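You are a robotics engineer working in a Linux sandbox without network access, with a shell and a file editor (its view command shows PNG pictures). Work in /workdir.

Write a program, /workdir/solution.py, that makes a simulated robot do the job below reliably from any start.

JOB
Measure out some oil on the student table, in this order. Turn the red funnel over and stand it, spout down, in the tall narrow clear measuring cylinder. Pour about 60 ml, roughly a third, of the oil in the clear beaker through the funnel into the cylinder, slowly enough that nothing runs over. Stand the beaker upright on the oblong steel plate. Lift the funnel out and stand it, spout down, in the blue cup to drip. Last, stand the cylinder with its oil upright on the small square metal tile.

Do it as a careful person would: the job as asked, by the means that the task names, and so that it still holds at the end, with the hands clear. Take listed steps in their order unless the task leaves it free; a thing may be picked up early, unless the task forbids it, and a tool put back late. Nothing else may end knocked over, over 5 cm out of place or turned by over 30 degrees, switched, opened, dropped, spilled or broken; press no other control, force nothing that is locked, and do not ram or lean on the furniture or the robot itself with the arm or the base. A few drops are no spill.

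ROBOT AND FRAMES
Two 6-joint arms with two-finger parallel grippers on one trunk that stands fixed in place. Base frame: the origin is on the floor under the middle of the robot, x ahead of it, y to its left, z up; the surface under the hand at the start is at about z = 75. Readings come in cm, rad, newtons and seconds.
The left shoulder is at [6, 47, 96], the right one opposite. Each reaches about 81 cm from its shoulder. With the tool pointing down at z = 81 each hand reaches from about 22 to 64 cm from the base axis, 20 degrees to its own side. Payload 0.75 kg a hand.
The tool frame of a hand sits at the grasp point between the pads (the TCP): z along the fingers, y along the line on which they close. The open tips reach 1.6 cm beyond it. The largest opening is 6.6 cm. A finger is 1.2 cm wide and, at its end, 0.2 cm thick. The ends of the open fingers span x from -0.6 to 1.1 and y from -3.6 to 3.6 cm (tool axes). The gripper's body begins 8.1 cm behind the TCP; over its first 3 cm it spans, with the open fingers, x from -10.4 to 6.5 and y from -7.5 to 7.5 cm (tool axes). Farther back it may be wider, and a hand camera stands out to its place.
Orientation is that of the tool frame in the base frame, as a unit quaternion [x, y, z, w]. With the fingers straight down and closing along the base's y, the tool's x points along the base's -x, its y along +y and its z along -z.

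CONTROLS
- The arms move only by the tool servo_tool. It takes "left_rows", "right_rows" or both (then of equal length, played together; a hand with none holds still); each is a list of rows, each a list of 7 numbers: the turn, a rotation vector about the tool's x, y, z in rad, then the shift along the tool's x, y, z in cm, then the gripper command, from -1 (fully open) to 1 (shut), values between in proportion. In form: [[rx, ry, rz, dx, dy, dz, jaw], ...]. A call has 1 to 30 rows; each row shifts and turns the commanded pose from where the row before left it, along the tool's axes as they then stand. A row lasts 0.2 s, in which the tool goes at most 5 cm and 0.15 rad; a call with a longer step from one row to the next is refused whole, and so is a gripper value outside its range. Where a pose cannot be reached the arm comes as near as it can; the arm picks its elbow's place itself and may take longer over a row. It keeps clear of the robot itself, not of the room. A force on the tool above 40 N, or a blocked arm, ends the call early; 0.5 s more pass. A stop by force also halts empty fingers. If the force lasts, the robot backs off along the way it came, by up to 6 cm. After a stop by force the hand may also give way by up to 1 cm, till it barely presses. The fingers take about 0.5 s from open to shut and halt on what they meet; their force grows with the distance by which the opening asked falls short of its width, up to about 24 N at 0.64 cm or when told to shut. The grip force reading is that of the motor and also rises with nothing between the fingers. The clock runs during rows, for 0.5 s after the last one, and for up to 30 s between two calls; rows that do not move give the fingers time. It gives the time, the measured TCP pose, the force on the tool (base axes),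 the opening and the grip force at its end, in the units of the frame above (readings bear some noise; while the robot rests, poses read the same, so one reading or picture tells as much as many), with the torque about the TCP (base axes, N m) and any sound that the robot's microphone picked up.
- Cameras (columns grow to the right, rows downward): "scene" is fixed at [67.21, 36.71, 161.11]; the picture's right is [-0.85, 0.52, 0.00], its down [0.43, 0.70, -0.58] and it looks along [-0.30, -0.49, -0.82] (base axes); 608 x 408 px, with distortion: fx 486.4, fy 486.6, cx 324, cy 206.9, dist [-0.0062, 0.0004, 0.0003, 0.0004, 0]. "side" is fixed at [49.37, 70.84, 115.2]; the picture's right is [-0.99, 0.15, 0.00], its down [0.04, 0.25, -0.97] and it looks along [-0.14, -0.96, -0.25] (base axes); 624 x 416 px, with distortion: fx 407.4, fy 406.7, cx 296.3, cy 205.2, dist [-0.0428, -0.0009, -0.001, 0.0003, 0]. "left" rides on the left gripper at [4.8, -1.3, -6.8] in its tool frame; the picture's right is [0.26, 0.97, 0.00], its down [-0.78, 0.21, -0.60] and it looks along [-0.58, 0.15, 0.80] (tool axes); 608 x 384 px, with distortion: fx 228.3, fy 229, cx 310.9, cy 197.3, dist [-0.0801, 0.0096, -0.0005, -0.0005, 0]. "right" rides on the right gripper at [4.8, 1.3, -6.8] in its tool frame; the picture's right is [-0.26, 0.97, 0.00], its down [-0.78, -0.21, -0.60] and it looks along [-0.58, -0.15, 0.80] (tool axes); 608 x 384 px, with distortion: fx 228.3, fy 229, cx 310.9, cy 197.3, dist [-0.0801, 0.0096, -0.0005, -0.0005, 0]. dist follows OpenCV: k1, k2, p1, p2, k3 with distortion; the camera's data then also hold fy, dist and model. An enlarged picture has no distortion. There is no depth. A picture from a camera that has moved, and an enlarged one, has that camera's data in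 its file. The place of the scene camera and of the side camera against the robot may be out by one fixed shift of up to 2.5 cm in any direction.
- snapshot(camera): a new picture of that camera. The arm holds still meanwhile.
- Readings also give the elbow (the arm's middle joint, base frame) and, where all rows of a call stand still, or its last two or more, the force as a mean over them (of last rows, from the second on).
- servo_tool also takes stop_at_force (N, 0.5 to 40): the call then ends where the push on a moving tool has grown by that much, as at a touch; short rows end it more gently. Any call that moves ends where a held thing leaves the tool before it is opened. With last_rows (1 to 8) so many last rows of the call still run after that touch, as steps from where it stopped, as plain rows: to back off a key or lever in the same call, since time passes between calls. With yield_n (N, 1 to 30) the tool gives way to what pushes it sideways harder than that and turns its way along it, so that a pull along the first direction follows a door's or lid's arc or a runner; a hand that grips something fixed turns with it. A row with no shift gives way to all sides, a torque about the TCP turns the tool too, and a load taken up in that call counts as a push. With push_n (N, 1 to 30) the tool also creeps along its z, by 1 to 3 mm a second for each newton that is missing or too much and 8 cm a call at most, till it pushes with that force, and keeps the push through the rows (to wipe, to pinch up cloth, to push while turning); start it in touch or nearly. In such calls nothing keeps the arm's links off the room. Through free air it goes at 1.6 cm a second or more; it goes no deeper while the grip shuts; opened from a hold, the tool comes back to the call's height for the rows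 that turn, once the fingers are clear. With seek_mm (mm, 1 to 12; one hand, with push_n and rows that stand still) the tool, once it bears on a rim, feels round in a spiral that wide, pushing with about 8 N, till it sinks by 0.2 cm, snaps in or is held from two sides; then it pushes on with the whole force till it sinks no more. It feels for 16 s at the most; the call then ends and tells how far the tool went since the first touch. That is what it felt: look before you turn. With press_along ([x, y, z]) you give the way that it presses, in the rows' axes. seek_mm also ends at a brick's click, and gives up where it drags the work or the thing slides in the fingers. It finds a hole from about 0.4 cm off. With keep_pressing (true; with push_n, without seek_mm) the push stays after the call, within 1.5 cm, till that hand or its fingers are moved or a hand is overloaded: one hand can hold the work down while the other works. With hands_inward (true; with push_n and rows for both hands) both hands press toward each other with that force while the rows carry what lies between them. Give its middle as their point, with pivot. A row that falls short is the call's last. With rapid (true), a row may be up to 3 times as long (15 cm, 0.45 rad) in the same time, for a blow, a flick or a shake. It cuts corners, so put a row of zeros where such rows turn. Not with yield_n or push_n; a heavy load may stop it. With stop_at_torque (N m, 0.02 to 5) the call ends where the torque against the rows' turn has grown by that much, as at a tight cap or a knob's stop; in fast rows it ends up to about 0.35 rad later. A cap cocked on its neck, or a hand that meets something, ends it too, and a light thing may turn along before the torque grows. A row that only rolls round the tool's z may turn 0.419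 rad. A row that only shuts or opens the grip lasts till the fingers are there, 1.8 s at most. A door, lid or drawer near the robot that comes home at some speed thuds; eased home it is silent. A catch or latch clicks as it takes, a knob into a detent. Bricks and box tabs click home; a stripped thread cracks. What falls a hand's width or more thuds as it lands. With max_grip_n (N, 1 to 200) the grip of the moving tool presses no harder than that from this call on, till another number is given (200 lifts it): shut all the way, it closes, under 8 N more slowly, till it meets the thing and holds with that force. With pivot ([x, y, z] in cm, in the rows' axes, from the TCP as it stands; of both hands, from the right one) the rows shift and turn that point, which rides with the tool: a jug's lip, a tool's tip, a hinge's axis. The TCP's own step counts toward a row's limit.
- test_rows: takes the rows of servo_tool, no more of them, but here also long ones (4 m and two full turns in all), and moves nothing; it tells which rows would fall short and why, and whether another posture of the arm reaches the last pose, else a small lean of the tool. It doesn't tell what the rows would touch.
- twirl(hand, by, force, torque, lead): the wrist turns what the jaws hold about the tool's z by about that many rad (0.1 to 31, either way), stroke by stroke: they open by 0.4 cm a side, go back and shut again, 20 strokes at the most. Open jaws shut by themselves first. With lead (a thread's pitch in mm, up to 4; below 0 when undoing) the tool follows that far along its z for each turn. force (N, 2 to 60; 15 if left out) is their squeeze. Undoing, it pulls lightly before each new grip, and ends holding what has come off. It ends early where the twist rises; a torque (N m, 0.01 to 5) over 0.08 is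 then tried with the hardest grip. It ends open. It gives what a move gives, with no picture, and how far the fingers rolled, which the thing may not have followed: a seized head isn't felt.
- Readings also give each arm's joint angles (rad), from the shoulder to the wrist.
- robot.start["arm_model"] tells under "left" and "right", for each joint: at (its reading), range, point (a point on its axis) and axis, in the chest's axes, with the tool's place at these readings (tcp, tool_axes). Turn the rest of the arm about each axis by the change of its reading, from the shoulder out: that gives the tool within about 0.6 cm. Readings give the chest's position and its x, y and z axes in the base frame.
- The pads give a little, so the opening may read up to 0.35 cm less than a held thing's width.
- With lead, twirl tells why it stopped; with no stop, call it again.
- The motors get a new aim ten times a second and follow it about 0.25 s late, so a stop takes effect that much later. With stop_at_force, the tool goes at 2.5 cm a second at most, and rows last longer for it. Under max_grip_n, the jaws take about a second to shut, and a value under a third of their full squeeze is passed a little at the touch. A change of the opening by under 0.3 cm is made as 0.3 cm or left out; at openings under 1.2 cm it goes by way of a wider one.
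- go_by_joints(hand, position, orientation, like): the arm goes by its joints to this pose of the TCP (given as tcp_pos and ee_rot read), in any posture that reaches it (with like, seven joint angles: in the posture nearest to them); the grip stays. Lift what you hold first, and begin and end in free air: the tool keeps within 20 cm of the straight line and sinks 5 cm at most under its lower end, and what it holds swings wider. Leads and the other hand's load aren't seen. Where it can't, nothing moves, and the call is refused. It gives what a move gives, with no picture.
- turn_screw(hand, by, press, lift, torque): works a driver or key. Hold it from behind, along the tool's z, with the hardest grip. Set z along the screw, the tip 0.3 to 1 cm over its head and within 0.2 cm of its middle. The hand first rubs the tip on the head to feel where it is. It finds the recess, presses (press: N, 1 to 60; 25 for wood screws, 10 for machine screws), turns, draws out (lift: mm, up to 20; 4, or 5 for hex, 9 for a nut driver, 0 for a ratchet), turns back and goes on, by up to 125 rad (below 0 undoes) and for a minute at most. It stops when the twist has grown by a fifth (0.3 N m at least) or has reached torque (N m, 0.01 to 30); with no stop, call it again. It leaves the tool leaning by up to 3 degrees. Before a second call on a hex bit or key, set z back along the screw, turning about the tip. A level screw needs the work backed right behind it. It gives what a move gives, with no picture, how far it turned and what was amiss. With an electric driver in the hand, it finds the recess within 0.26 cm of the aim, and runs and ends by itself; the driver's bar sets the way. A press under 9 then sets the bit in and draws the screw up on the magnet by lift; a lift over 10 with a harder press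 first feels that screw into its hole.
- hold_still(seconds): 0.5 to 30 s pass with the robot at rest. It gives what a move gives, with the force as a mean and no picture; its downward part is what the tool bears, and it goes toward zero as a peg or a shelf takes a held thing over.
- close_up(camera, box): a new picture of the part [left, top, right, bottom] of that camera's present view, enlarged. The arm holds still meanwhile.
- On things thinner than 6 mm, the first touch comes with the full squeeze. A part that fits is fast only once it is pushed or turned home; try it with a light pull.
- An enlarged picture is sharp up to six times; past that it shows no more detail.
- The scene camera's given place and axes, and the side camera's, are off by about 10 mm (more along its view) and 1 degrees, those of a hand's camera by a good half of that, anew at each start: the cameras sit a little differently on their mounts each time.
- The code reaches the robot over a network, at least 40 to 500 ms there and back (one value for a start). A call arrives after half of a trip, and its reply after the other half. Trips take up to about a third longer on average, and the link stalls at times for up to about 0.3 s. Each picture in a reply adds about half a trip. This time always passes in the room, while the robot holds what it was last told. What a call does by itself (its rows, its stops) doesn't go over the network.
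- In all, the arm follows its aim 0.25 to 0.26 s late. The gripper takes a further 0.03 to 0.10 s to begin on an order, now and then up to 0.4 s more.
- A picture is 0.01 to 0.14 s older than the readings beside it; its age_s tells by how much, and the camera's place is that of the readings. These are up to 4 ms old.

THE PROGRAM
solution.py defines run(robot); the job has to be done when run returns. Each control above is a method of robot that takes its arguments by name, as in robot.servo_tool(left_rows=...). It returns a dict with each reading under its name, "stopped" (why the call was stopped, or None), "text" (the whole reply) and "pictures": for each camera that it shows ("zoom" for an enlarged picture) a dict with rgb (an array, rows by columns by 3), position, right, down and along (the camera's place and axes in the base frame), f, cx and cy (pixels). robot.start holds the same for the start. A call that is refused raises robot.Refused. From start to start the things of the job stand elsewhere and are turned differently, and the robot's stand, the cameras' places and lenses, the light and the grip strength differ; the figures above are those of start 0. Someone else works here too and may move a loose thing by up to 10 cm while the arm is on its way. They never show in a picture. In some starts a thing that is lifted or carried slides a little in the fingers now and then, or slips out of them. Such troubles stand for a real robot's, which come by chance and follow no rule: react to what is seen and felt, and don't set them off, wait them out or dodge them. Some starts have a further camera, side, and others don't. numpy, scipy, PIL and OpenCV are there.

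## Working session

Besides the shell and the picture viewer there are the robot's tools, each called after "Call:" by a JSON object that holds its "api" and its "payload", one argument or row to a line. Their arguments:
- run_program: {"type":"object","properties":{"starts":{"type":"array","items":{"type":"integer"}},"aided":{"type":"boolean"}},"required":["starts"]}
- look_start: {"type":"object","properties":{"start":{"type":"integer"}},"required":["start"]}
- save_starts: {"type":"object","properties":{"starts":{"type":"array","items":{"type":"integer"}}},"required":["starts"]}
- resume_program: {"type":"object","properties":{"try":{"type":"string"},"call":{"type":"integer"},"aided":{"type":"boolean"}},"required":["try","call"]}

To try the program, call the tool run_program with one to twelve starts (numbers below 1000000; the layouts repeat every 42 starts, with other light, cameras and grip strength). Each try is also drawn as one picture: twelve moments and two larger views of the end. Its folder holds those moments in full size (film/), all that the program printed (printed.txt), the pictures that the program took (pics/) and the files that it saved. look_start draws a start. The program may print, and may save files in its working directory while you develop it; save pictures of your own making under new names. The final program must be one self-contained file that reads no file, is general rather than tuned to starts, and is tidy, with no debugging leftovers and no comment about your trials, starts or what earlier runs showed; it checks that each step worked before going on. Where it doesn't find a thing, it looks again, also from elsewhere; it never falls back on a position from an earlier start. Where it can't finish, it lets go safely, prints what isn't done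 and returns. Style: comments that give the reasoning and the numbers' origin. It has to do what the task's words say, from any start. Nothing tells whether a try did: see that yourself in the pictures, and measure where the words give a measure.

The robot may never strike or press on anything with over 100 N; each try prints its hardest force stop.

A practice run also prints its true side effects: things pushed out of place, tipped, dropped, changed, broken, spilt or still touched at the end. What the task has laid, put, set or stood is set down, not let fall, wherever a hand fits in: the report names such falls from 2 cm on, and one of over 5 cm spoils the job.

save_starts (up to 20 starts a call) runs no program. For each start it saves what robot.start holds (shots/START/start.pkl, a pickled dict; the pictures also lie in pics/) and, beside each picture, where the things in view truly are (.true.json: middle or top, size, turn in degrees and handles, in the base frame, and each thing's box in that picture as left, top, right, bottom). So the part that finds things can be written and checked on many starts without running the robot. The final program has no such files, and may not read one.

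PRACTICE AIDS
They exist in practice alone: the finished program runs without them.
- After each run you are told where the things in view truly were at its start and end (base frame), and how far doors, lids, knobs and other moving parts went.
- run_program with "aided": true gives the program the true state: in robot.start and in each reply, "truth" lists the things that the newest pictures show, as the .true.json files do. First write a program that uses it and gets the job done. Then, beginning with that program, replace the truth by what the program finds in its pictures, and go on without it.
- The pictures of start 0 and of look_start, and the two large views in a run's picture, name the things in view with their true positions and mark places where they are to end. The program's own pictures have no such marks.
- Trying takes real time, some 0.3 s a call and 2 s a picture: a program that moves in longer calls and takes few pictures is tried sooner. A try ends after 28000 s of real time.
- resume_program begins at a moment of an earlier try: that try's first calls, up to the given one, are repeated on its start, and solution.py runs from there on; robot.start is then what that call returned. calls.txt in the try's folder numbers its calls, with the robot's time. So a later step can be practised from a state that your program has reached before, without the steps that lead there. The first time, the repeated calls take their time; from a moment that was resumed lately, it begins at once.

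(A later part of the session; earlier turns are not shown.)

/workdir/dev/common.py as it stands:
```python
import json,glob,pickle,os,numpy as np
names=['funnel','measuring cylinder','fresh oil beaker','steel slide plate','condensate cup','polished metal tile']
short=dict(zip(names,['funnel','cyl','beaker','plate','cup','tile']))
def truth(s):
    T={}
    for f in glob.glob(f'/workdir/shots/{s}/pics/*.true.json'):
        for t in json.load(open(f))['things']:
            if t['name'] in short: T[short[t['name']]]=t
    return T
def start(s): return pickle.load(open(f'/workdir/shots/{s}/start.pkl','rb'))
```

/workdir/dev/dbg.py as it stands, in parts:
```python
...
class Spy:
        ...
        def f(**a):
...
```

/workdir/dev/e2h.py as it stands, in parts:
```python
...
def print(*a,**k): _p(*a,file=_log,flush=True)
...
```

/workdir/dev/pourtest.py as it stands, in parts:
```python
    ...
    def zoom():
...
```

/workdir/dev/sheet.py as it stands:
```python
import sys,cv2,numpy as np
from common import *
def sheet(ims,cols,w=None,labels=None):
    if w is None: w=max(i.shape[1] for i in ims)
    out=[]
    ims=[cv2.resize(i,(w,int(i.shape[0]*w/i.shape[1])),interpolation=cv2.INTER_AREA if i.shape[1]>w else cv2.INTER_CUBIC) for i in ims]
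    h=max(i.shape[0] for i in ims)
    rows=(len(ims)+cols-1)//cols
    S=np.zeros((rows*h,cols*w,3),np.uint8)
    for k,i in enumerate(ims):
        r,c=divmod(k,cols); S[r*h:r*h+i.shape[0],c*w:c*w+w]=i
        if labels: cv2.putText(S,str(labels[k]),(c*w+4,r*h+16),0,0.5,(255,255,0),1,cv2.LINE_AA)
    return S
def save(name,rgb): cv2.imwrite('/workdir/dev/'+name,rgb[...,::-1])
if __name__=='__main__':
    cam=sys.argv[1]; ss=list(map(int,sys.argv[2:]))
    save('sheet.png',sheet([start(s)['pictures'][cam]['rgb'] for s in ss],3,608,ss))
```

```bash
        return np.clip(path, JOINT_LOW - 0.08, JOINT_HIGH + 0.08)

    def lookouts(self, points, busy, dips=(0.5, 0.9)):
        """Postures from which this hand's camera sees the points past the other arm, best first.

        busy holds spheres for the other arm's coming postures; dips bounds how steeply to look down.
        """
        middle = points.mean(0)
        grid = np.array(list(itertools.product(np.radians(np.arange(0, 360, 12)), np.linspace(*dips, 4), (26, 34, 44, 56))))
        heading, dip, distance = grid.T
        # The strip of the picture that the fingers leave free lies 12 degrees off the tool's axis.
        eyes = middle - distance[:, None] * aim(heading, dip)[:, :3, 2]
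        poses = at(eyes) @ aim(heading, dip + 0.21) @ at(-self.world.mounts[self.hand][:3, 3])
        q = np.vstack([self.joints(poses, 1), self.joints(poses, -1)])
        good = (joint_room(q) > 0) & (np.abs(q[:, 4]) > 0.15) & (np.abs(q[:, 3]) < 2.0)
        q, eyes, distance = q[good], np.vstack([eyes, eyes])[good], np.tile(distance, 2)[good]
        spheres = self.spheres(q, FULL_OPENING)
        apart = (length(spheres[:, :, None, :3] - busy[:, :3]) - spheres[:, :, 3:] - busy[:, 3]).min((1, 2))
        lowest = (spheres[..., 2] - spheres[..., 3])[:, :-4].min(1)
        rays = eyes[:, None] - points
        nearest = np.clip(np.einsum("cpi,psi->cps", unit(rays), busy[:, :3] - points[:, None]), 0, None)
        passing = points[:, None] + unit(rays)[:, :, None] * nearest[..., None]
        seen = (length(passing - busy[:, :3]) > busy[:, 3]).all(2)
        marks = points[:, None] + unit(rays)[:, :, None] * np.arange(2.0, 26.0, 1.5)[:, None]
        for name in set(PROFILE) & set(self.things):
            if distance_to(name, apply(invert(self.things[name]), points)).min() > 0.1:
                seen &= distance_to(name, apply(invert(self.things[name]), marks)).min(2) > 0.3
        merit = (10 * seen.mean(1) - 0.06 * distance - 0.5 * travel(q, self.start) + 0.3 * np.minimum(apart, 14)
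                 + 0.3 * np.minimum(lowest, 96))  # over the top of the tallest thing, even if that is moved
        good = (apart > 5) & (self.gap(q, FULL_OPENING) > 4)
        return q[good][np.argsort(-merit[good])]
E
cat > p6_job.py <<'E'


# ---------------------------------------------------------------------------
# The job
# ---------------------------------------------------------------------------

class Changed(Trouble):
    """A thing is no longer where the step was planned for, so the step begins again."""


UPSIDE_DOWN = turn(Y, np.pi)
# The funnel comes to rest where its cone is as wide as the vessel's inner rim: its mouth is then this high.
FUNNEL_REST = {"cylinder": 22.05, "cup": 12.85}
HOVER = 7.0  # how far back from a grip the hand stops to look


def raised(T, height):
    return shift(z=height) @ T


def backed(T, distance):
    return T @ shift(z=-np.asarray(distance))


def upright(T):
    """The upright pose at the same place."""
    return at(T[:3, 3])


class Job:
    def __init__(self, robot):
        self.robot = robot
        self.arms = {hand: Arm(robot, hand) for hand in HANDS}
        pictures = robot.start["pictures"]
        self.world = World({hand: invert(forward(hand, self.arms[hand].q)) @ camera_pose(pictures[hand]) for hand in HANDS})
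        self.sync()
        self.views = [self.view(hand, pictures[hand]) for hand in HANDS]

    # -- moving --

    def sync(self):
        for hand, arm in self.arms.items():
            self.world.arm_at(hand, arm.q)

    def openings(self):
        return {hand: arm.opening for hand, arm in self.arms.items()}

    def planner(self, hand):
        self.sync()
        planner = Planner(self.world, hand, self.openings())
        planner.start = self.arms[hand].goal + self.world.offsets(hand)
        return planner

    def follow(self, hand, path, pace, settle=None):
        self.arms[hand].follow(path - self.world.offsets(hand), pace)
        if settle:
            self.arms[hand].settle(settle)
        self.sync()

    def go(self, hand, q, pace=1.0, lean=None, settle=None):
        self.follow(hand, self.planner(hand).way(q, lean), pace, settle)

    def glide(self, hand, T, pace=0.3, settle=None):
        self.follow(hand, self.planner(hand).line(T), pace, settle)

    def grip(self, hand, opening, rows=3):
        self.arms[hand].grip(opening, rows)
        self.sync()

    def tool(self, hand):
        """The true pose that the tool is being held at."""
        planner = self.planner(hand)
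        return planner.tool(planner.start)

    def in_hand(self, name):
        return invert(self.world.tool(self.world.holder[name])) @ self.world.pose(name)

    # -- looking --

    def view(self, hand, picture=None):
        if picture is None:
            picture = self.robot.snapshot(camera=hand)["pictures"][hand]
        return View(hand, picture, dict(self.world.q), self.openings(), self.world.mounts[hand])

    def track(self, views, names, least=0.55):
        """Fits these things in pictures taken before, where they are clearly seen."""
        for view in views:
            for hand in HANDS:
                self.world.arm_at(hand, view.q[hand])
            for name in names:
                fit = self.world.fit(view, name)
                if fit.quality > least and fit.share > 0.3:
                    self.world.accept(fit)
                    if name == "funnel":
                        self.world.vote_on_tab(view)
        self.sync()

    def survey(self):
        """Finds the six things and the arms' errors from pictures taken high over the table."""
        world = self.world
        for hand, arm in self.arms.items():
            side = SIDE[hand]
            for number, (x, y, z, heading, dip) in enumerate([(27, 12, 112, -0.1, 1.25), (48, 27, 110, -1.25, 1.1),
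                                                              (33, 28, 111, -0.7, 0.95)]):
                q = inverse(hand, shift(x, side * y, z) @ aim(side * heading, dip), 1)
                arm.follow(q[None]) if number else arm.jump(q)
                self.sync()
                self.views.append(self.view(hand))
        views = self.views
        self.track(views[:2], ["fingers"])
        # The funnel and the cup are plain to see in single pictures, and then tie the pictures together.
        for name in ("funnel", "cup"):
            found = [world.candidates([view], name)[0] for view in views]
            places = np.array([T[:3, 3] for _, T in found])
            agreeing = (length(places[:, None] - places) < 8) * np.array([support for support, _ in found]) ** 3
            weights = agreeing[agreeing.sum(1).argmax()]
            world.put(name, at(weights @ places / weights.sum()), World.STANDING * [4, 4, 1, 1, 1, 0.01])
        self.track(views + views, ["funnel", "cup"], 0.7)
        for name in ("beaker", "cylinder", "plate", "tile"):
            support, T = world.candidates(views, name)[0]
            world.put(name, T, 0.5 * World.STANDING)
            self.track(views, [name])

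    def look(self, *hands):
        """Takes pictures with these hands and updates all that they show; gives the names of the things found."""
        world, found = self.world, set()
        for hand in hands:
            view = self.view(hand)
            for name in sorted(("cup", "funnel", "plate", "tile", "cylinder", "beaker"), key=world.holder.__contains__):
                fit = world.fit(view, name)
                if fit.share > 0.25 and fit.quality > 0.5:
                    world.accept(fit)
                    found.add(name)
                    if name == "funnel":
                        world.vote_on_tab(view)
        return found

    def watch(self, hand, points, postures, dips=(0.5, 0.9)):
        """Brings this hand to where it sees the points while the other goes through these postures."""
        worker = self.planner(OTHER[hand])
        busy = worker.spheres(np.array(postures), worker.opening).reshape(-1, 4)
        planner = self.planner(hand)
        for q in planner.lookouts(points, busy, dips)[:3]:
            try:
                return self.go(hand, q)
            except Trouble:
                continue
        raise Trouble(f"the {hand} hand finds no place to watch from")

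    def marks(self, name, T=None):
        """A few points on a thing that a watching hand should see."""
        T = self.world.pose(name) if T is None else T
        if name in SLAB:
            return apply(T, np.array(list(itertools.product((-1, 1), (-1, 1), (1,)))) * SLAB[name])
        return apply(T, np.vstack([ring(r, z, np.arange(4) * np.pi / 2)[0] for z, r in PROFILE[name][[0, -1]]]))

    # -- picking and placing --

    def rate_picks(self, planner, name, grips, opening, lift):
        """Merits (bend, grip, heading) and postures of taking a thing with these grips from all round."""
        T = planner.things[name] @ HEADINGS @ grips[:, None]
        poses = np.stack([backed(T, HOVER), backed(T, HOVER / 2), T, raised(T, lift / 2), raised(T, lift)], -3)
        merit, q = planner.rate(poses, (slice(0, 3), dict(opening=opening, target=name)),
                                (slice(3, 5), dict(opening=opening, target=name)))
        if name == "funnel" and grips[0, 2, 3] < 3:
            merit[..., ~self.clear_of_tab()] = -np.inf
        return merit, q

    def clear_of_tab(self):
        angles = bearing(HEADINGS[:, :3, 0])
        return np.abs(wrap(angles[:, None] - self.world.tab_places())).min(1) > 0.6

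    def rate_places(self, planner, name, grips, goal, support, opening, drop):
        """Merits (bend, grip, heading) and postures of setting a thing down at goal and drawing back."""
        T = goal @ HEADINGS @ grips[:, None]
        poses = np.stack([raised(T, drop), raised(T, drop / 2), T, backed(T, HOVER / 2), backed(T, HOVER)], -3)
        before = planner.things.pop(name, None)
        # The thing is round, so one grip stands for all in the check of the thing itself.
        planner.things[name] = goal
        merit, q = planner.rate(poses, (slice(0, 5), dict(opening=opening, target=name)))
        planner.things.pop(name)
        if before is not None:
            planner.things[name] = before
        return merit, q

    def take(self, hand, name, grip, q, opening, widths):
        """Takes a thing by the grip (a tool pose in its frame), coming by the postures q."""
        world, other = self.world, OTHER[hand]
        self.watch(other, self.marks(name), q[:3])
        self.grip(hand, opening)
        self.go(hand, q[0])
        for back, within in ((HOVER, 0.3), (4.5, 0.15)):
            self.look(other, hand)
            self.glide(hand, backed(world.pose(name) @ grip, back - 2.5), settle=within)
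        self.look(hand)
        self.glide(hand, world.pose(name) @ grip, 0.12)
        self.close_on(hand, name, widths)

    def close_on(self, hand, name, widths):
        self.grip(hand, 0.0, 5)
        if not widths[0] < self.arms[hand].opening < widths[1]:
            raise Trouble(f"the {name} is not between the fingers")
        self.world.hand_over(name, hand)
        self.world.loosen(name, [0.3, 0.3, 0.2, 0.06, 0.06, 0.03] if name == "funnel" else [0.15, 0.15, 0.1, 0.03, 0.03, 0.0])

    def set_down(self, name, goal_of, support, opening, drop, lean=None):
        """Carries a held thing over goal_of() and sets it down there."""
        world = self.world
        hand = world.holder[name]
        other = OTHER[hand]
        planner = self.planner(hand)
        merit, q = self.rate_places(planner, name, invert(self.in_hand(name))[None], goal_of(), support, opening, drop)
        merit = merit - 0.7 * np.nan_to_num(travel(q[..., 0, :], planner.start))
        best = np.unravel_index(merit.argmax(), merit.shape)
        if np.isinf(merit[best]):
            raise Trouble(f"no way to set the {name} down")
        heading, q = HEADINGS[best[2]], q[best]
        self.watch(other, np.vstack([self.marks(name, goal_of())] + [self.marks(n) for n in support]), [*q[:3], planner.start], (0.4, 0.75))
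        self.look(other)
        self.go(hand, q[0], 0.7, lean, 0.3)

        def tool_at(height):
            return raised(goal_of() @ heading @ invert(self.in_hand(name)), height)
        self.look(hand, other)
        self.glide(hand, tool_at(drop), settle=0.3)
        self.glide(hand, tool_at(1.5), settle=0.15)
        self.look(hand, other)
        self.glide(hand, tool_at(0.2 if name == "funnel" else -0.2), 0.08)
        self.grip(hand, opening, 5)
        world.hand_over(name, None)
        world.put(name, goal_of() @ heading, [0.15, 0.15, 0.15, 0.04, 0.04, 0.1] if name == "funnel" else 0.3 * World.STANDING)
        self.glide(hand, backed(self.tool(hand), HOVER), 0.2)
        self.look(hand, other)
        self.grip(hand, FULL_OPENING)

    def on(self, support):
        """The pose of a thing that stands on the middle of a slab, or of the funnel in a vessel."""
        T = upright(self.world.pose(support))
        return raised(T, SLAB[support][2]) if support in SLAB else raised(T, FUNNEL_REST[support]) @ UPSIDE_DOWN

    def best_pair(self, planner, picks, places, extra=0.0):
        """The best pick and place that share a grip: merit, grip, heading and the pick's postures."""
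        (a, qa), (b, qb) = picks, places
        total = (a + extra - 0.2 * np.nan_to_num(travel(qa[..., 0, :], planner.start)))[:, :, :, None, None] \
            + np.moveaxis(b, 0, 1)[None, :, None] \
            - 0.5 * np.nan_to_num(travel(qa[:, :, :, None, None, -1], np.moveaxis(qb[..., 0, :], 0, 1)[None, :, None]))
        best = np.unravel_index(total.argmax(), total.shape)
        return total[best], best[1], best[2], qa[best[:3]]

    def carry(self, name, grips, penalties, goal_of, support, opening, widths, lift, drop):
        """Moves a thing with whichever hand does it best."""
        options = []
        for hand in HANDS:
            planner = self.planner(hand)
            options.append((*self.best_pair(planner, self.rate_picks(planner, name, grips, opening, lift),
                                            self.rate_places(planner, name, grips, goal_of(), support, opening, drop),
                                            -penalties[:, None]), hand))
        merit, grip, heading, q, hand = max(options, key=lambda option: option[0])
        if np.isinf(merit):
            raise Trouble(f"neither hand can move the {name}")
        self.take(hand, name, HEADINGS[heading] @ grips[grip], q, opening, widths)
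        self.glide(hand, raised(self.tool(hand), lift), 0.2)
        self.look(hand, OTHER[hand])
        self.set_down(name, goal_of, support, opening, drop, 0.2)

    # -- the steps --

    def funnel_into_cylinder(self):
        world = self.world
        # The funnel stands on its mouth, so only the spout can be gripped; but fingers on the spout
        # cannot enter the cylinder.  So the other hand takes the funnel over by its rim.
        planner = self.planner("right")
        dips = np.array([0.25, 0.4, 0.55, 0.7, 0.85])
        grips = side_grips([10.0], dips, 0.5)
        merit, q = self.rate_picks(planner, "funnel", grips, 4.0, 6.0)
        merit = merit - 2 * np.abs(dips - 0.45)[:, None] - 0.5 * np.nan_to_num(travel(q[..., 0, :], planner.start))
        best = np.unravel_index(merit.argmax(), merit.shape)
        self.take("right", "funnel", HEADINGS[best[2]] @ grips[best[1]], q[best], 4.0, (0.7, 2.4))
        self.glide("right", raised(self.tool("right"), 6.0))
        self.look("right", "left")
        self.pass_funnel("right")
        self.set_down("funnel", lambda: self.on("cylinder"), ["cylinder"], 2.6, 10.0)

    def pass_funnel(self, giver):
        """The other hand takes the funnel over by its rim, in the air."""
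        world, taker = self.world, OTHER[giver]
        give, take = self.planner(giver), self.planner(taker)
        slants = np.array([-0.7, -0.35, 0.0, 0.35, 0.7])
        grips = rim_grips(slants)
        take.things.pop("funnel")
        seat = self.rate_places(take, "funnel", grips, self.on("cylinder"), ["cylinder"], 2.6, 10.0)[0].max((0, 2))
        rng, count = np.random.default_rng(0), 6000
        # The funnel is shown mouth up, leaning toward the taker, in the space between the two arms.
        places = rng.uniform([27, -8, 108], [45, 12, 122], (count, 3)) * [1, SIDE[taker], 1]
        toward = bearing(SHOULDER[taker] - places) + rng.uniform(-0.8, 0.8, count)
        lean = rng.uniform(0, 0.9, count)
        facing = at(places) @ turn(Z, toward) @ turn(Y, lean) @ turn(X, np.pi)
        spin = rng.uniform(-np.pi, np.pi, count)
        shown = facing @ turn(Z, spin)
        held = shown @ invert(self.in_hand("funnel"))
        merit_a, qa = give.rate(np.stack([held, backed(held, HOVER)], 1), (slice(0, 2), dict(opening=4.0)))
        around, which = rng.uniform(-0.9, 0.9, count), rng.integers(len(grips), size=count)
        pinch = turn(Z, around - spin) @ grips[which]
        merit_b, qb = take.rate(np.stack([backed(shown @ pinch, HOVER + 2), shown @ pinch], 1), (slice(0, 2), dict(opening=3.0)))
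        merit_a -= 0.4 * np.nan_to_num(travel(qa[..., 0, :], give.start))
        merit_b -= 0.4 * np.nan_to_num(travel(qb[..., 0, :], take.start))
        each = np.arange(count)
        qa, qb = qa[merit_a.argmax(0), each], qb[merit_b.argmax(0), each]
        merit = merit_a.max(0) + merit_b.max(0) + seat[which] - 1.5 * np.abs(np.repeat(slants, 2))[which]
        merit -= 3 * np.abs(np.sin(lean) * np.sin(around))  # the weight should not twist the pinch
        merit[np.abs(wrap((around - spin)[:, None] - world.tab_places())).min(1) < 0.6] = -np.inf
        for best in np.argsort(-merit)[:200]:
            a, b = give.spheres(qa[best, 0], 4.0), take.spheres(qb[best, 1], 3.0)
            if (length(a[:, None, :3] - b[:, :3]) - a[:, 3:] - b[:, 3]).min() > 4:
                break
        if np.isinf(merit[best]):
            raise Trouble("no way to hand the funnel over")
        self.watch(taker, apply(shown[best], surface_spheres("funnel")[::5, :3]), [qa[best, 0], give.start], (0.0, 0.6))
        self.go(giver, qa[best, 0])
        world.loosen("funnel", [0.2, 0.2, 0.2, 0.03, 0.03, 0.03])
        self.look(giver, taker)
        self.grip(taker, 3.0)
        self.go(taker, qb[best, 0])
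        for back in (5.0, 2.8):
            self.look(taker)
            self.glide(taker, backed(world.pose("funnel") @ pinch[best], back), settle=0.2)
        self.look(taker)
        self.glide(taker, world.pose("funnel") @ pinch[best], 0.12)
        self.close_on(taker, "funnel", (0.12, 1.2))
        self.grip(giver, 4.5)
        self.glide(giver, backed(self.tool(giver), HOVER))
        self.look(giver, taker)
        self.grip(giver, FULL_OPENING)

    def pour_poses(self, heading, tilts, lift=0.0):
        """Beaker poses that pour along heading (a turn about z) with the lip over the funnel."""
        centre = self.world.place("funnel")
        # The lip stays 2.4 cm short of the funnel's axis, as low as the beaker's wall can pass over the rim.
        height = np.minimum(9 * np.cos(tilts), 3.4 / np.tan(np.maximum(tilts, 0.01))) + 1.6 + lift
        return at(centre) @ heading @ shift(-2.4, 0, height) @ turn(Y, tilts) @ shift(-radius("beaker", 9.0), 0, -9.0)

    def rate_pours(self, planner, grips):
        """Merits (bend, grip, twist, heading) and postures of pouring."""
        twists = np.radians([-90, -60, -30, 0, 30, 60, 90])
        tilts = np.radians([0, 15, 30, 42, 54, 66])
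        beaker = self.pour_poses(HEADINGS[:, None], tilts, 0.0)
        poses = beaker @ (turn(Z, twists) @ grips[:, None])[:, :, None, None]
        before = planner.things.pop("beaker", None)
        merit, q = planner.rate(poses, (slice(0, 6), dict(opening=6.3)))
        if before is not None:
            planner.things["beaker"] = before
        spheres = moved_spheres(beaker, surface_spheres("beaker"))
        merit[..., planner.gap_to_things(spheres, ["funnel"]).min(1) < 0.8] = -np.inf
        return merit, q, twists

    def beaker_step(self):
        world, hand = self.world, "left"
        planner = self.planner(hand)
        dips = np.array([0.33, 0.45, 0.57, 0.7])
        grips = side_grips([5.0], dips)
        pours = self.rate_pours(planner, grips)[0].max((0, 2, 3))
        merit, grip, heading, q = self.best_pair(
            planner, self.rate_picks(planner, "beaker", grips, FULL_OPENING, 4.0),
            self.rate_places(planner, "beaker", grips, self.on("plate"), ["plate"], FULL_OPENING, 5.0), pours[:, None])
        if np.isinf(merit):
            raise Trouble("cannot pour")
        self.take(hand, "beaker", HEADINGS[heading] @ grips[grip], q, FULL_OPENING, (5.6, 6.52))
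        self.glide(hand, raised(self.tool(hand), 4.0), 0.2)
        self.look(hand, OTHER[hand])
        self.pour(hand)
        self.set_down("beaker", lambda: self.on("plate"), ["plate"], FULL_OPENING, 5.0, 0.2)

    def pour(self, hand):
        world, other = self.world, OTHER[hand]
        planner = self.planner(hand)
        grip = invert(self.in_hand("beaker"))
        facing = turn(Z, -bearing(grip[:3, 2]))
        merit, q, twists = self.rate_pours(planner, (facing @ grip)[None])
        merit = merit - 0.5 * np.nan_to_num(travel(q[..., 0, :], planner.start))
        best = np.unravel_index(merit.argmax(), merit.shape)
        spin, heading, q = turn(Z, twists[best[2]]) @ facing, HEADINGS[best[3]], q[best]
        self.watch(other, np.vstack([self.marks("cylinder"), self.marks("funnel")]), [*q, planner.start], (0.3, 0.6))
        self.go(hand, q[0], 0.6, 0.2, 0.3)
        self.look(hand, other)
        self.pour_test(hand, heading, spin)

    def funnel_into_cup(self):
        slants = np.array([-0.7, -0.35, 0.0, 0.35, 0.7])
        self.carry("funnel", rim_grips(slants), 1.5 * np.abs(np.repeat(slants, 2)), lambda: self.on("cup"), ["cup"],
                   2.6, (0.12, 1.2), 9.5, 10.5)

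    def cylinder_to(self, goal_of, support):
        heights, dips = (9.0, 12.0), np.array([0.15, 0.3, 0.45, 0.6, 0.75])
        self.carry("cylinder", side_grips(heights, dips), np.tile(np.abs(dips - 0.4), 2), goal_of, support,
                   FULL_OPENING, (4.0, 5.5), 4.0, 5.0)


def run(robot):
    job = Job(robot)
    job.survey()
    job.funnel_into_cylinder()
    job.beaker_step()
    job.funnel_into_cup()
    job.cylinder_to(lambda: job.on("tile"), ["tile"])
E
cat > ../dev/dbg.py <<'E'

# ===== development wrapper =====
import pickle,time,traceback,sys
np.set_printoptions(precision=2,suppress=True,linewidth=220)
_log=open('log.txt','w')
def say(*a): print(*a,file=_log,flush=True)
LONG=dict(zip(['funnel','measuring cylinder','fresh oil beaker','steel slide plate','condensate cup','polished metal tile'],['funnel','cylinder','beaker','plate','cup','tile']))
class Spy:
    def __init__(s,r): s.r=r; s.start=r.start; s.Refused=r.Refused; s.n=0; s.t=0; s.truth={}; s.pics=0; s.note(r.start)
    def note(s,rep):
        s.t=rep.get('time',s.t)
        for t in rep.get('truth',[]):
            if t['name'] in LONG:
                n=LONG[t['name']]; o=s.truth.get(n)
                if o is not None and JOB and n not in JOB[0].world.holder and (np.abs(np.subtract(o['centre'],t['centre'])).max()>0.25 or abs(o['tilt']-t['tilt'])>2): say('   TRUTH',s.n,n,o['centre'],'->',t['centre'],'tilt',t['tilt'],'yaw',o['yaw'],t['yaw'])
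                s.truth[n]=t
        if rep.get('stopped'): say('   STOPPED',s.n,rep['stopped'])
        for l in rep.get('text','').split('\n'):
            if 'sound' in l.lower() or 'heard' in l.lower(): say('   SOUND',s.n,l[:200])
    def __getattr__(s,k):
        def f(**a):
            rep=getattr(s.r,k)(**a); s.n+=1; s.note(rep); return rep
        return f
JOB=[]
_init=Job.__init__
def init(s,robot): _init(s,robot); JOB.append(s)
Job.__init__=init
def centre_of(w,n):
    T=w.pose(n); h=SLAB[n][2]/2 if n in SLAB else PROFILE[n][-1,0]/2
    p=np.array([0,0,h,1.])
    if n=='funnel':
        a=np.angle(np.exp(1j*w.tab_places()).sum()); p[:2]=np.cos(a),np.sin(a)
    return (T@p)[:3],np.degrees(np.arccos(min(1,abs(T[2,2]))))
FITS=[]; VIEWS=[]
_fit=World.fit
def fit(s,view,name,*a,**k):
    f=_fit(s,view,name,*a,**k); f.ok=False; FITS.append(f); return f
World.fit=fit
_acc=World.accept
def acc(s,f): f.ok=True; _acc(s,f)
World.accept=acc
def paint(im,f):
    if f.seen<12: return
    for p,n,h in zip(f.pixels,f.normals,getattr(f,'hits',[0]*999)):
        a=tuple(np.round(p*16).astype(int).tolist()); b=tuple(np.round((p+2.5*n)*16).astype(int).tolist())
        cv2.line(im,a,b,((0,255,0) if f.ok else (255,255,0)) if h else (255,0,255),1,cv2.LINE_AA,4)
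def report(s,tag):
    views=[]
    for f in FITS:
        if not any(f.view is v for v in views): views.append(f.view)
    for v in views:
        im=v.rgb.astype(np.uint8); o=''
        for f in FITS:
            if f.view is v and (f.ok or not any(g.ok and g.view is v and g.name==f.name for g in FITS)):
                paint(im,f)
                if f.share>0.2: o+=f' {f.name[:3]}{"" if f.ok else "!"}{"*" if np.any(f.doubt) else ""} {f.matched}/{f.seen}'+(f'(m{np.sqrt(f.change@np.linalg.solve(f.prior,f.change)):.0f})' if f.ok and f.change@np.linalg.solve(f.prior,f.change)>12 else '')
        k=len(VIEWS); VIEWS.append(0); cv2.imwrite(f'v{k:03d}.jpg',im[...,::-1])
        if tag!='survey': say(f'   v{k} {v.hand[0]}',o)
    FITS.clear(); o=''
    for n,t in s.robot.truth.items():
        if n in s.world.anchor and (n in s.world.holder or tag=='survey'):
            c,tl=centre_of(s.world,n); o+=f' {n[:3]} {c-t["centre"]}'+(f' tilt {tl:.0f}/{t["tilt"]} z{t["foot_top_z"][0]}' if n in s.world.holder else '')
    if o: say('   err',o)
import copy
def wrap_(cls,name,after=None,quiet=False):
    f=getattr(cls,name)
    def g(s,*a,**k):
        if not quiet: say(f'[{s.robot.n} t{s.robot.t:.0f}]',name,*[x for x in a if isinstance(x,(str,float,int))])
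        r=f(s,*a,**k)
        if after: after(s,r,*a)
        return r
    setattr(cls,name,g)
def snap_state(s,tag):
    pickle.dump(({k:v for k,v in s.__dict__.items() if k not in('robot','arms','views')},{h:{k:v for k,v in a.__dict__.items() if k!='robot'} for h,a in s.arms.items()}),open(f'state_{s.robot.n}_{tag}.pkl','wb'))
wrap_(Job,'look',lambda s,r,*a:report(s,''),True); wrap_(Job,'survey',lambda s,r,*a:report(s,'survey'))
for n in ['take','set_down','pass_funnel','pour','carry','beaker_step']:
    if hasattr(Job,n): wrap_(Job,n)
wrap_(Job,'go',lambda s,r,h,*a:say(f'  [{s.robot.n}] go',h,s.arms[h].q,'tcp',s.world.tool(h)[:3,3].round(0),'miss %.2f'%s.arms[h].miss()),True)
wrap_(Job,'grip',lambda s,r,h,w,*a:w==0 and say(f'  [{s.robot.n}] shut',h,s.arms[h].opening,'miss %.2f'%s.arms[h].miss()),True)
_run=run
def run(robot):
    t0=time.time(); c0=time.process_time()
    try: _run(Spy(robot))
    except Exception: say(traceback.format_exc()[-900:]); print('EXC',traceback.format_exc()[-200:])
    say('real',round(time.time()-t0),'cpu',round(time.process_time()-c0))
E
cat > ../dev/pourtest.py <<'E'

def pour_test(self,hand,heading,spin):
    world=self.world; other=OTHER[hand]; cur=0
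    def zoom():
        v=self.view(other); u=v.project(apply(invert(world.camera(v)),np.vstack([self.marks('cylinder'),self.marks('beaker'),self.marks('funnel')])))
        a=np.maximum(u.min(0)-5,0); b=np.minimum(u.max(0)+5,[607,383])
        self.robot.close_up(camera=other,box=[int(a[0]),int(a[1]),int(b[0]),int(b[1])])
    def side(half,z):
        p=self.robot.start['pictures'].get('side')
        if p is None: return
        d=world.place('cylinder')+z*UP-p['position']; zz=d@p['along']; u,v=p['cx']+p['f']*(d@p['right'])/zz, p['cy']+p['f']*(d@p['down'])/zz; k=p['f']*half/zz
        self.robot.close_up(camera='side',box=[int(max(0,u-k*1.5)),int(max(0,v-k)),int(min(623,u+k*1.5)),int(min(415,v+k))])
    def tilt(a,b,pace):
        T=self.pour_poses(heading,np.radians(np.linspace(a,b,int(abs(b-a))+2)[1:]))@spin@invert(self.in_hand('beaker'))
        self.follow(hand,self.planner(hand).along(T),pace)
    for th in [30,38,42,45,48,51,54,57]:
        tilt(cur,th,0.3 if th<40 else 0.1); cur=th; say('tilt',th,self.robot.n,self.robot.t); side(19,16)
        if th==30: self.look(hand,other)
        if th>40: self.robot.hold_still(seconds=3); side(19,16); say(self.robot.truth.get('beaker'))
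    zoom(); self.look(hand,other)
    tilt(cur,0,0.3); self.robot.hold_still(seconds=10); side(6,4); zoom()
Job.pour_test=pour_test
E
cat > ../dev/build.sh <<'E'
cd /workdir/src; cat p[0-9]*.py > /workdir/dev/lib.py; cd /workdir/dev; cat lib.py "$@" > /workdir/solution.py
E
bash ../dev/build.sh dbg.py pourtest.py; cd ..; python3 -c "import ast;ast.parse(open('solution.py').read())"
```

```text
(no output)
```

Call:
{"api": "run_program", "payload": {
  "starts": [19],
  "aided": true
}}

```text
start 19: the program ran to its end; ended at 433 s after 219 calls; force stops 0; side effects: none; picture: runs/014_start19/film.png
truly, at the start (base frame, cm): funnel middle [36.0, -14.0, 81.2], turned 173.0 degrees; measuring cylinder middle [45.6, -2.4, 83.5], turned -107.0 degrees; fresh oil beaker middle [29.7, 13.4, 79.5], turned -6.0 degrees; steel slide plate middle [52.9, 28.4, 75.6], turned 5.0 degrees; condensate cup middle [53.5, -12.9, 79.5], turned -129.0 degrees; polished metal tile middle [30.1, 3.5, 75.4], turned -98.0 degrees
truly, at the end (base frame, cm): funnel middle [53.4, -13.8, 81.9], turned -104.0 degrees; measuring cylinder middle [30.2, 3.5, 84.4], turned -128.0 degrees; valve stand middle [764.2, -213.7, 115.4], turned -90.0 degrees; fresh oil beaker middle [53.2, 28.3, 80.7], turned 40.0 degrees; steel slide plate middle [52.9, 28.4, 75.6], turned 5.0 degrees; condensate cup middle [53.6, -12.9, 79.5], turned -129.0 degrees; polished metal tile middle [30.1, 3.5, 75.4], turned -98.0 degrees; exercise sheet middle [35.0, -46.0, 75.0], its own corners [[18.8, -37.7, 75.0], [21.7, -58.5, 75.0], [51.2, -54.3, 75.0], [48.2, -33.5, 75.0]], 100% lying open; index card middle [28.0, 52.0, 75.1], turned -86.0 degrees
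```

```bash
cd /workdir; cat runs/014_start19/log.txt | sed 's/  */ /g'
```

```text
[0 t0] survey
 err fun [ 0.22 -0.33 0.03] cyl [ 0.28 -0.27 0. ] bea [ 0.31 -0.26 0. ] pla [ 0.67 -0.23 -0. ] cup [ 0.41 -0.53 -0.02] til [ 0.25 -0.23 0.05]
[12 t23] take right funnel 4.0
 [13] go left [ 0.94 0.13 1.81 0.42 0.54 -0.58] tcp [32. 4. 99.] miss 0.11
 [15] go right [ 0.79 0.21 2.67 -0.08 -0.92 0.07] tcp [ 33. -20. 88.] miss 0.29
 v8 l cup 52/52 fun 70/74 cyl 43/63
 v9 r cup 49/52 fun 38/39 pla 48/52 til! 0/10 cyl! 8/26 bea 30/44
 v10 l cup 52/52 fun 69/74 cyl 40/64
 v11 r cup 52/52 fun 35/35 pla 45/52 cyl! 10/29 bea 25/41
 v12 r cup 50/52 fun 34/34 pla 50/52 cyl! 5/21 bea! 21/40
 [26] shut right 1.63 miss 0.24
 v13 r cup 33/33 pla 52/52 bea! 4/13 fun 33/33
 v14 l cup 52/52 cyl 39/64 fun 60/70
 err fun [ 0.21 -0.11 0.06] tilt 1/1 z81.1
[29 t62] pass_funnel right
 [30] go left [ 0.72 -0.21 1.41 0.3 1.03 -0.33] tcp [ 35. 15. 126.] miss 0.32
 [32] go right [ 1.09 0.45 1.78 0.54 -1.22 2.49] tcp [ 42. -1. 110.] miss 0.43
 v15 r fun 30/32
 v16 l fun 63/70
 err fun [ 0.22 -0.14 0.09] tilt 13/167 z106.4
 [36] go left [ 0.82 -0.05 1.24 0.18 1.15 1.36] tcp [ 36. 11. 124.] miss 0.29
 v17 l cup 27/27 til 40/40 cyl! 21/64 bea 13/20 fun 30/35
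 err fun [ 0.29 -0.14 0.07] tilt 13/167 z106.4
 v18 l cup 23/23 til 40/40 cyl! 23/64 bea! 4/18 fun 26/31
 err fun [ 0.2 -0.12 0.11] tilt 13/167 z106.5
 v19 l cup 19/19 til 40/40 cyl! 19/64 bea 40/43(m4) fun 26/29
 err fun [ 0.22 -0.14 0.11] tilt 13/167 z106.4
 [43] shut left 0.34 miss 0.31
 v20 r cyl 15/24 fun 33/33
 v21 l cup 51/52 pla! 8/13 til 40/40 cyl! 17/64 bea! 7/27 fun 20/25
 err fun [ 0.27 -0.2 0.06] tilt 19/162 z106.4
[48 t104] set_down funnel 2.6 10.0
 [50] go right [ 0.59 -0.03 2.23 -1.7 -0.41 1.48] tcp [ 39. -17. 97.] miss 0.20
 v22 r cup 36/37 pla 52/52 cyl 32/50 bea 23/29 fun 30/53
 err fun [ 0.29 -0.08 -0.04] tilt 19/162 z106.5
 [52] go left [ 0.91 0.46 1. -0.04 1.15 1.66] tcp [ 43. 1. 106.] miss 0.25
 v23 l cup 15/15 til 40/40 cyl 33/56 bea 32/48 fun 19/24
 v24 r cup 38/39 pla 52/52 cyl 31/50 bea 23/30 fun 59/67
 err fun [ 0.28 -0.15 0.1 ] tilt 0/179 z94.5
 v25 l til 40/40 cyl 23/40 bea 21/31 fun 18/23
 v26 r cup 37/38 pla 51/52 cyl 26/44 bea 23/29 fun 56/64
 err fun [ 0.43 -0.06 0.09] tilt 0/179 z85.8
 v27 l fun 28/34 til 40/40 cyl! 19/38 bea 31/52
 v28 r cup 36/37 fun 60/64 pla 50/52 cyl 25/40 bea 25/29
[69 t145] beaker_step
[69 t145] take left beaker 6.6
 [70] go right [ 1.31 -0. 2.04 -0.41 0.41 0.61] tcp [21. -4. 98.] miss 0.25
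 [73] go left [ 0.45 0.73 1.55 0.83 1.51 -2.39] tcp [35. 17. 84.] miss 0.33
 v29 r cup 38/38 fun 31/31 pla 32/32 til 33/33 cyl 48/52 bea 30/52
 v30 l til 30/30 cyl! 8/14 bea! 10/50
 v31 r cup 38/38 fun 31/31 pla 15/16 til 34/34 cyl 48/52 bea 31/52
 v32 l til 28/28 bea! 11/48
 TRUTH 79 beaker [29.7, 13.4, 79.5] -> [29.7, 13.0, 79.5] tilt 0 yaw -6.0 -3.0
 v33 l til 25/25 bea 26/46
 [83] shut left 6.5 miss 0.23
 v34 l til 24/24 bea 31/44
 v35 r cup 38/38 fun 30/30 pla! 12/13 til 34/34 cyl 48/52 bea 28/46
 err bea [ 0.41 -0.04 -0.04] tilt 1/1 z78.7
[86 t179] pour left
 [87] go right [ 1.36 -0.16 2.09 -0.94 0.83 1.48] tcp [ 26. -12. 103.] miss 0.43
 [90] go left [ 0.62 0.4 1.4 0.99 0.75 -1.29] tcp [ 47. 3. 104.] miss 0.19
 v36 l bea! 17/44
 v37 r cup 52/52 fun 70/72 pla 52/52 cyl 50/53 bea! 24/49
 err bea [ 0.25 -0.28 0.33] tilt 0/3 z98.7
tilt 30 94 203.2
 v38 l fun 29/31 cyl! 4/13 bea 29/44
 v39 r cup 52/52 fun 70/72 pla 52/52 cyl 49/53 bea! 12/35
 err bea [ 0.32 -0.14 0.05] tilt 30/30 z96.7
tilt 38 98 206.7
tilt 42 100 209.9
{'name': 'fresh oil beaker', 'centre': [47.9, 5.0, 101.6], 'size': [6.8, 6.6, 9.0], 'yaw': 51.0, 'tilt': 42, 'foot_top_z': [95.6, 107.7]}
tilt 45 104 216.7
{'name': 'fresh oil beaker', 'centre': [48.0, 5.1, 101.5], 'size': [6.8, 6.6, 9.0], 'yaw': 50.0, 'tilt': 45, 'foot_top_z': [95.4, 107.6]}
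tilt 48 108 223.7
{'name': 'fresh oil beaker', 'centre': [48.1, 5.1, 101.5], 'size': [6.8, 6.6, 9.0], 'yaw': 49.0, 'tilt': 48, 'foot_top_z': [95.5, 107.6]}
tilt 51 112 230.8
{'name': 'fresh oil beaker', 'centre': [48.1, 5.2, 101.7], 'size': [6.8, 6.6, 9.0], 'yaw': 46.0, 'tilt': 49, 'foot_top_z': [95.6, 107.8]}
tilt 54 116 238.3
{'name': 'fresh oil beaker', 'centre': [48.1, 5.2, 101.7], 'size': [6.8, 6.6, 9.0], 'yaw': 44.0, 'tilt': 52, 'foot_top_z': [95.6, 107.7]}
tilt 57 120 245.9
{'name': 'fresh oil beaker', 'centre': [48.1, 5.2, 101.7], 'size': [6.8, 6.6, 9.0], 'yaw': 42.0, 'tilt': 55, 'foot_top_z': [95.7, 107.7]}
 v40 l til 18/18 cyl! 15/33 bea! 23/44
 v41 r cup 52/52 fun 70/72 pla 52/52 cyl 49/53 bea! 16/31
 err bea [ 0.1 -0.36 0.01] tilt 57/55 z95.7
[134 t277] set_down beaker 6.6 5.0 0.2
 [135] go right [ 1.32 -0.06 2.11 -1.15 0.4 1.44] tcp [ 25. -5. 101.] miss 0.26
 v42 r cup 52/52 fun 59/63 pla 52/52 cyl 34/44 bea! 15/30
 err bea [ 0.22 -0.33 0.73] tilt 1/3 z98.8
 [138] go left [ 0.04 0.73 1.47 1.07 1.28 -2.13] tcp [53. 28. 86.] miss 0.20
 v43 l til 39/40 bea! 15/44
 v44 r cup 51/52 fun 58/61 pla 52/52 cyl 36/45 bea 32/49
 err bea [ 0.31 -0.24 0.1 ] tilt 1/3 z80.6
 v45 l pla 15/15 til 39/40 bea! 17/44
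 v46 r cup 52/52 fun 57/60 pla 41/42 cyl 39/45 bea 33/46
 err bea [ 0.27 -0.3 0.09] tilt 0/3 z77.5
 v47 l fun 64/64 pla 23/27 til 37/40 cyl! 11/26 bea 35/50
 v48 r cup 52/52 fun 56/60 pla 39/41 cyl 37/46 bea 42/54
[153 t308] carry funnel 2.6 9.5 10.5
[153 t308] take right funnel 2.6
 [154] go left [ 0.43 0.45 1.26 0.86 1.23 -1.45] tcp [ 48. 12. 103.] miss 0.64
 [156] go right [ 0.86 0.12 1.67 -0.04 0.7 1.66] tcp [ 40. -9. 102.] miss 0.17
 v49 l cup 52/52 fun 69/72 cyl! 15/26
 v50 r cup 32/32 fun 30/42 cyl! 10/44
 v51 l cup 52/52 fun 70/72 cyl! 14/26
 v52 r cup 29/29 fun 29/40 cyl! 10/44
 v53 r cup 20/20 fun 28/38 cyl! 19/44
 TRUTH 165 funnel [45.6, -3.4, 91.3] -> [46.1, -2.7, 92.0] tilt 172 yaw -94.0 -91.0
 TRUTH 165 cylinder [45.6, -2.4, 83.5] -> [46.1, -2.0, 83.5] tilt 0 yaw -107.0 -102.0
 [165] shut right 0.34 miss 0.40
 v54 r cup 28/28 til! 0/11 cyl 33/61 fun 18/21(m4)
 v55 l cup 52/52 cyl! 3/37 fun 66/66
 err fun [ 0.21 -0.28 0.09] tilt 8/172 z94.2
[168 t339] set_down funnel 2.6 10.5 0.2
 [169] go left [ 0.49 0.61 1.22 0.85 0.96 -1.33] tcp [53. 8. 97.] miss 0.35
 v56 l cup 52/52 cyl! 4/32 fun 16/19
 err fun [ 0.2 -0.26 -0.09] tilt 8/172 z94.3
 [172] go right [0.61 0.31 1.52 0.02 0.81 1.58] tcp [ 50. -17. 97.] miss 0.12
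 v57 r cup 31/38 fun 17/21
 v58 l cup 52/52 cyl! 2/32 fun 60/66
 err fun [ 0.22 -0.29 0.02] tilt 1/179 z85.5
 v59 r cup 19/25 fun 17/17
 v60 l cup 43/43 cyl! 2/32 fun 37/44
 err fun [ 0.28 -0.38 -0.05] tilt 0/180 z77.2
 v61 r cup 14/14 fun 25/27
 v62 l cup 36/37 fun 36/44 cyl! 3/32
[187 t369] carry cylinder 6.6 4.0 5.0
[187 t369] take left cylinder 6.6
 [188] go right [ 0.83 0.03 1.58 -0.02 1.04 0.04] tcp [ 38. -14. 107.] miss 0.82
 [190] go left [ 0.94 0.6 2.02 0.12 -0.91 -0.04] tcp [41. 2. 89.] miss 0.57
 v63 r cup 28/29 fun 40/42 pla 18/18 cyl! 21/64 bea 20/23
 v64 l cup 16/19 fun 32/34 cyl! 2/35
 v65 r cup 28/29 fun 40/42 pla 17/17 cyl! 19/64 bea 19/22
 v66 l cup 16/19 fun 34/36 cyl! 1/35
 v67 l cup 20/27 fun 34/36 cyl! 2/35
 TRUTH 201 cylinder [46.1, -2.0, 83.5] -> [45.8, -2.3, 83.6] tilt 3 yaw -102.0 -102.0
 [201] shut left 4.81 miss 0.16
 v68 l fun 29/32 cyl! 13/32
 v69 r cup 28/29 fun 40/42 cyl! 30/57
 err cyl [ 0.07 -0.41 -0.08] tilt 0/3 z78.8
[204 t402] set_down cylinder 6.6 5.0 0.2
 [205] go right [ 0.98 -0.21 2.06 0.24 0.7 -0.38] tcp [ 26. -13. 102.] miss 0.79
 v70 r cup 34/35 fun 39/46 til 40/40 cyl 30/37
 err cyl [ 0.43 -0.11 0.01] tilt 1/3 z78.8
 [207] go left [ 0.95 0.35 2.28 -0.39 -0.95 0.21] tcp [30. 3. 93.] miss 0.26
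 v71 l cup 21/22 fun 35/42 cyl! 10/34
 v72 r cup 33/36 fun 39/46 pla 40/41 til 40/40 bea 48/54 cyl! 31/59
 err cyl [ 0.52 -0.15 0.22] tilt 1/3 z80.8
 v73 l cup 39/41 fun 33/36 cyl! 7/35
 v74 r cup 35/36 fun 41/46 pla 42/43 til 31/40 bea 49/54 cyl! 14/59
 err cyl [ 0.54 -0.25 0.19] tilt 0/4 z76.9
 v75 l cup 40/40 fun 35/36 cyl! 19/37
 v76 r cup 35/36 fun 39/46 pla 41/43 til 33/40 cyl 40/64 bea 48/54
real 892 cpu 16
```

```bash
cd /workdir; ls -l --time-style=full-iso runs/013_start*/data.pkl runs/013_start*/calls.txt | awk '{print $7,$9}' | cut -c1-8,19- | tr '\n' ' '; ls runs/014_start19/pics/*zoom.png | tr '\n' ' ' | sed 's#runs/014_start19/pics/##g'; head -c 1500 runs/014_start19/calls.txt; cd dev; python3 - <<'E'
from sheet import *
fs=sorted(glob.glob('/workdir/runs/014_start19/pics/*zoom.png'))
ims=[cv2.imread(f)[...,::-1] for f in fs]
print([i.shape for i in ims][-4:])
c=[i[:,150:480] for i in ims[1:14]]
save('s1.png',sheet(c,7,280,[f[-12:] for f in fs[1:14]])); save('s2.png',sheet(ims[14:],3,600))
E
```

```text
00:00:00 runs/013_start100/calls.txt 18:43:30 runs/013_start100/data.pkl 00:00:00 runs/013_start101/calls.txt 18:43:29 runs/013_start101/data.pkl 00:00:00 runs/013_start102/calls.txt 18:43:01 runs/013_start102/data.pkl 00:00:00 runs/013_start103/calls.txt 18:43:04 runs/013_start103/data.pkl 00:00:00 runs/013_start104/calls.txt 18:43:04 runs/013_start104/data.pkl 00:00:00 runs/013_start105/calls.txt 18:43:58 runs/013_start105/data.pkl 00:00:00 runs/013_start106/calls.txt 18:44:00 runs/013_start106/data.pkl 00:00:00 runs/013_start107/calls.txt 18:43:04 runs/013_start107/data.pkl 00:00:00 runs/013_start108/calls.txt 18:44:02 runs/013_start108/data.pkl 00:00:00 runs/013_start109/calls.txt 18:43:31 runs/013_start109/data.pkl 00:00:00 runs/013_start110/calls.txt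 18:43:30 runs/013_start110/data.pkl 00:00:00 runs/013_start111/calls.txt 18:43:58 runs/013_start111/data.pkl 120_zoom.png 124_zoom.png 126_zoom.png 128_zoom.png 131_zoom.png 133_zoom.png 135_zoom.png 138_zoom.png 140_zoom.png 142_zoom.png 144_zoom.png 147_zoom.png 149_zoom.png 151_zoom.png 153_zoom.png 162_zoom.png 164_zoom.png 1 1.2 s go_by_joints
2 1.4 s snapshot
3 6.8 s servo_tool
4 7.0 s snapshot
5 11.5 s servo_tool
6 11.6 s snapshot
7 13.0 s go_by_joints
8 13.2 s snapshot
9 18.6 s servo_tool
10 18.8 s snapshot
11 23.1 s servo_tool
12 23.4 s snapshot
13 34.0 s servo_tool
14 35.8 s servo_tool
15 42.3 s servo_tool
16 42.5 s snapshot
17 42.9 s snapshot
18 45.2 s servo_tool
19 45.4 s snapshot
20 45.8 s snapshot
21 48.2 s servo_tool
22 49.4 s servo_tool
23 50.5 s servo_tool
24 50.7 s snapshot
25 54.4 s servo_tool
26 57.1 s servo_tool
27 61.9 s servo_tool
28 62.1 s snapshot
29 62.5 s snapshot
30 66.4 s servo_tool
31 71.5 s servo_tool
32 76.4 s servo_tool
33 76.6 s snapshot
34 77.0 s snapshot
35 79.1 s servo_tool
36 84.1 s servo_tool
37 84.4 s snapshot
38 86.8 s servo_tool
39 87.0 s snapshot
40 89.0 s servo_tool
41 89.2 s snapshot
42 92.9 s servo_tool
43 95.0 s servo_tool
44 97.1 s servo_tool
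45 101.6 s servo_tool
46 101.8 s snapshot
47 102.2 s snapshot
48 104.1 s servo_tool
49 108.9 s servo_tool
50 113.6 s servo_tool
51 113.8 s snapshot
52 117.7 s servo_tool
53 118.1 s snapshot
54 118.5 s snapshot
55 119.8 s servo_tool
56 121.0 s servo_tool
57 122.1 s servo_tool
58 126.8 s servo_tool
59 127.9 s servo_tool
60 129.0 s servo_tool
61 130.1 s servo_tool
62 130.3 s snapshot
63 130.7 s snapshot
64 133.6 s servo_tool
65 136.7 s servo_tool
66 141.9 s servo_tool
67 142.1 s snapshot
68 142.4 s snapshot
69 145.4 s servo_tool
70 151.0 s servo_tool
71 152.7 s servo_tool
72 158.6 s servo_tool
73 164.3 s servo_tool
7[(414, 624, 3), (384, 608, 3), (414, 624, 3), (384, 608, 3)]
```

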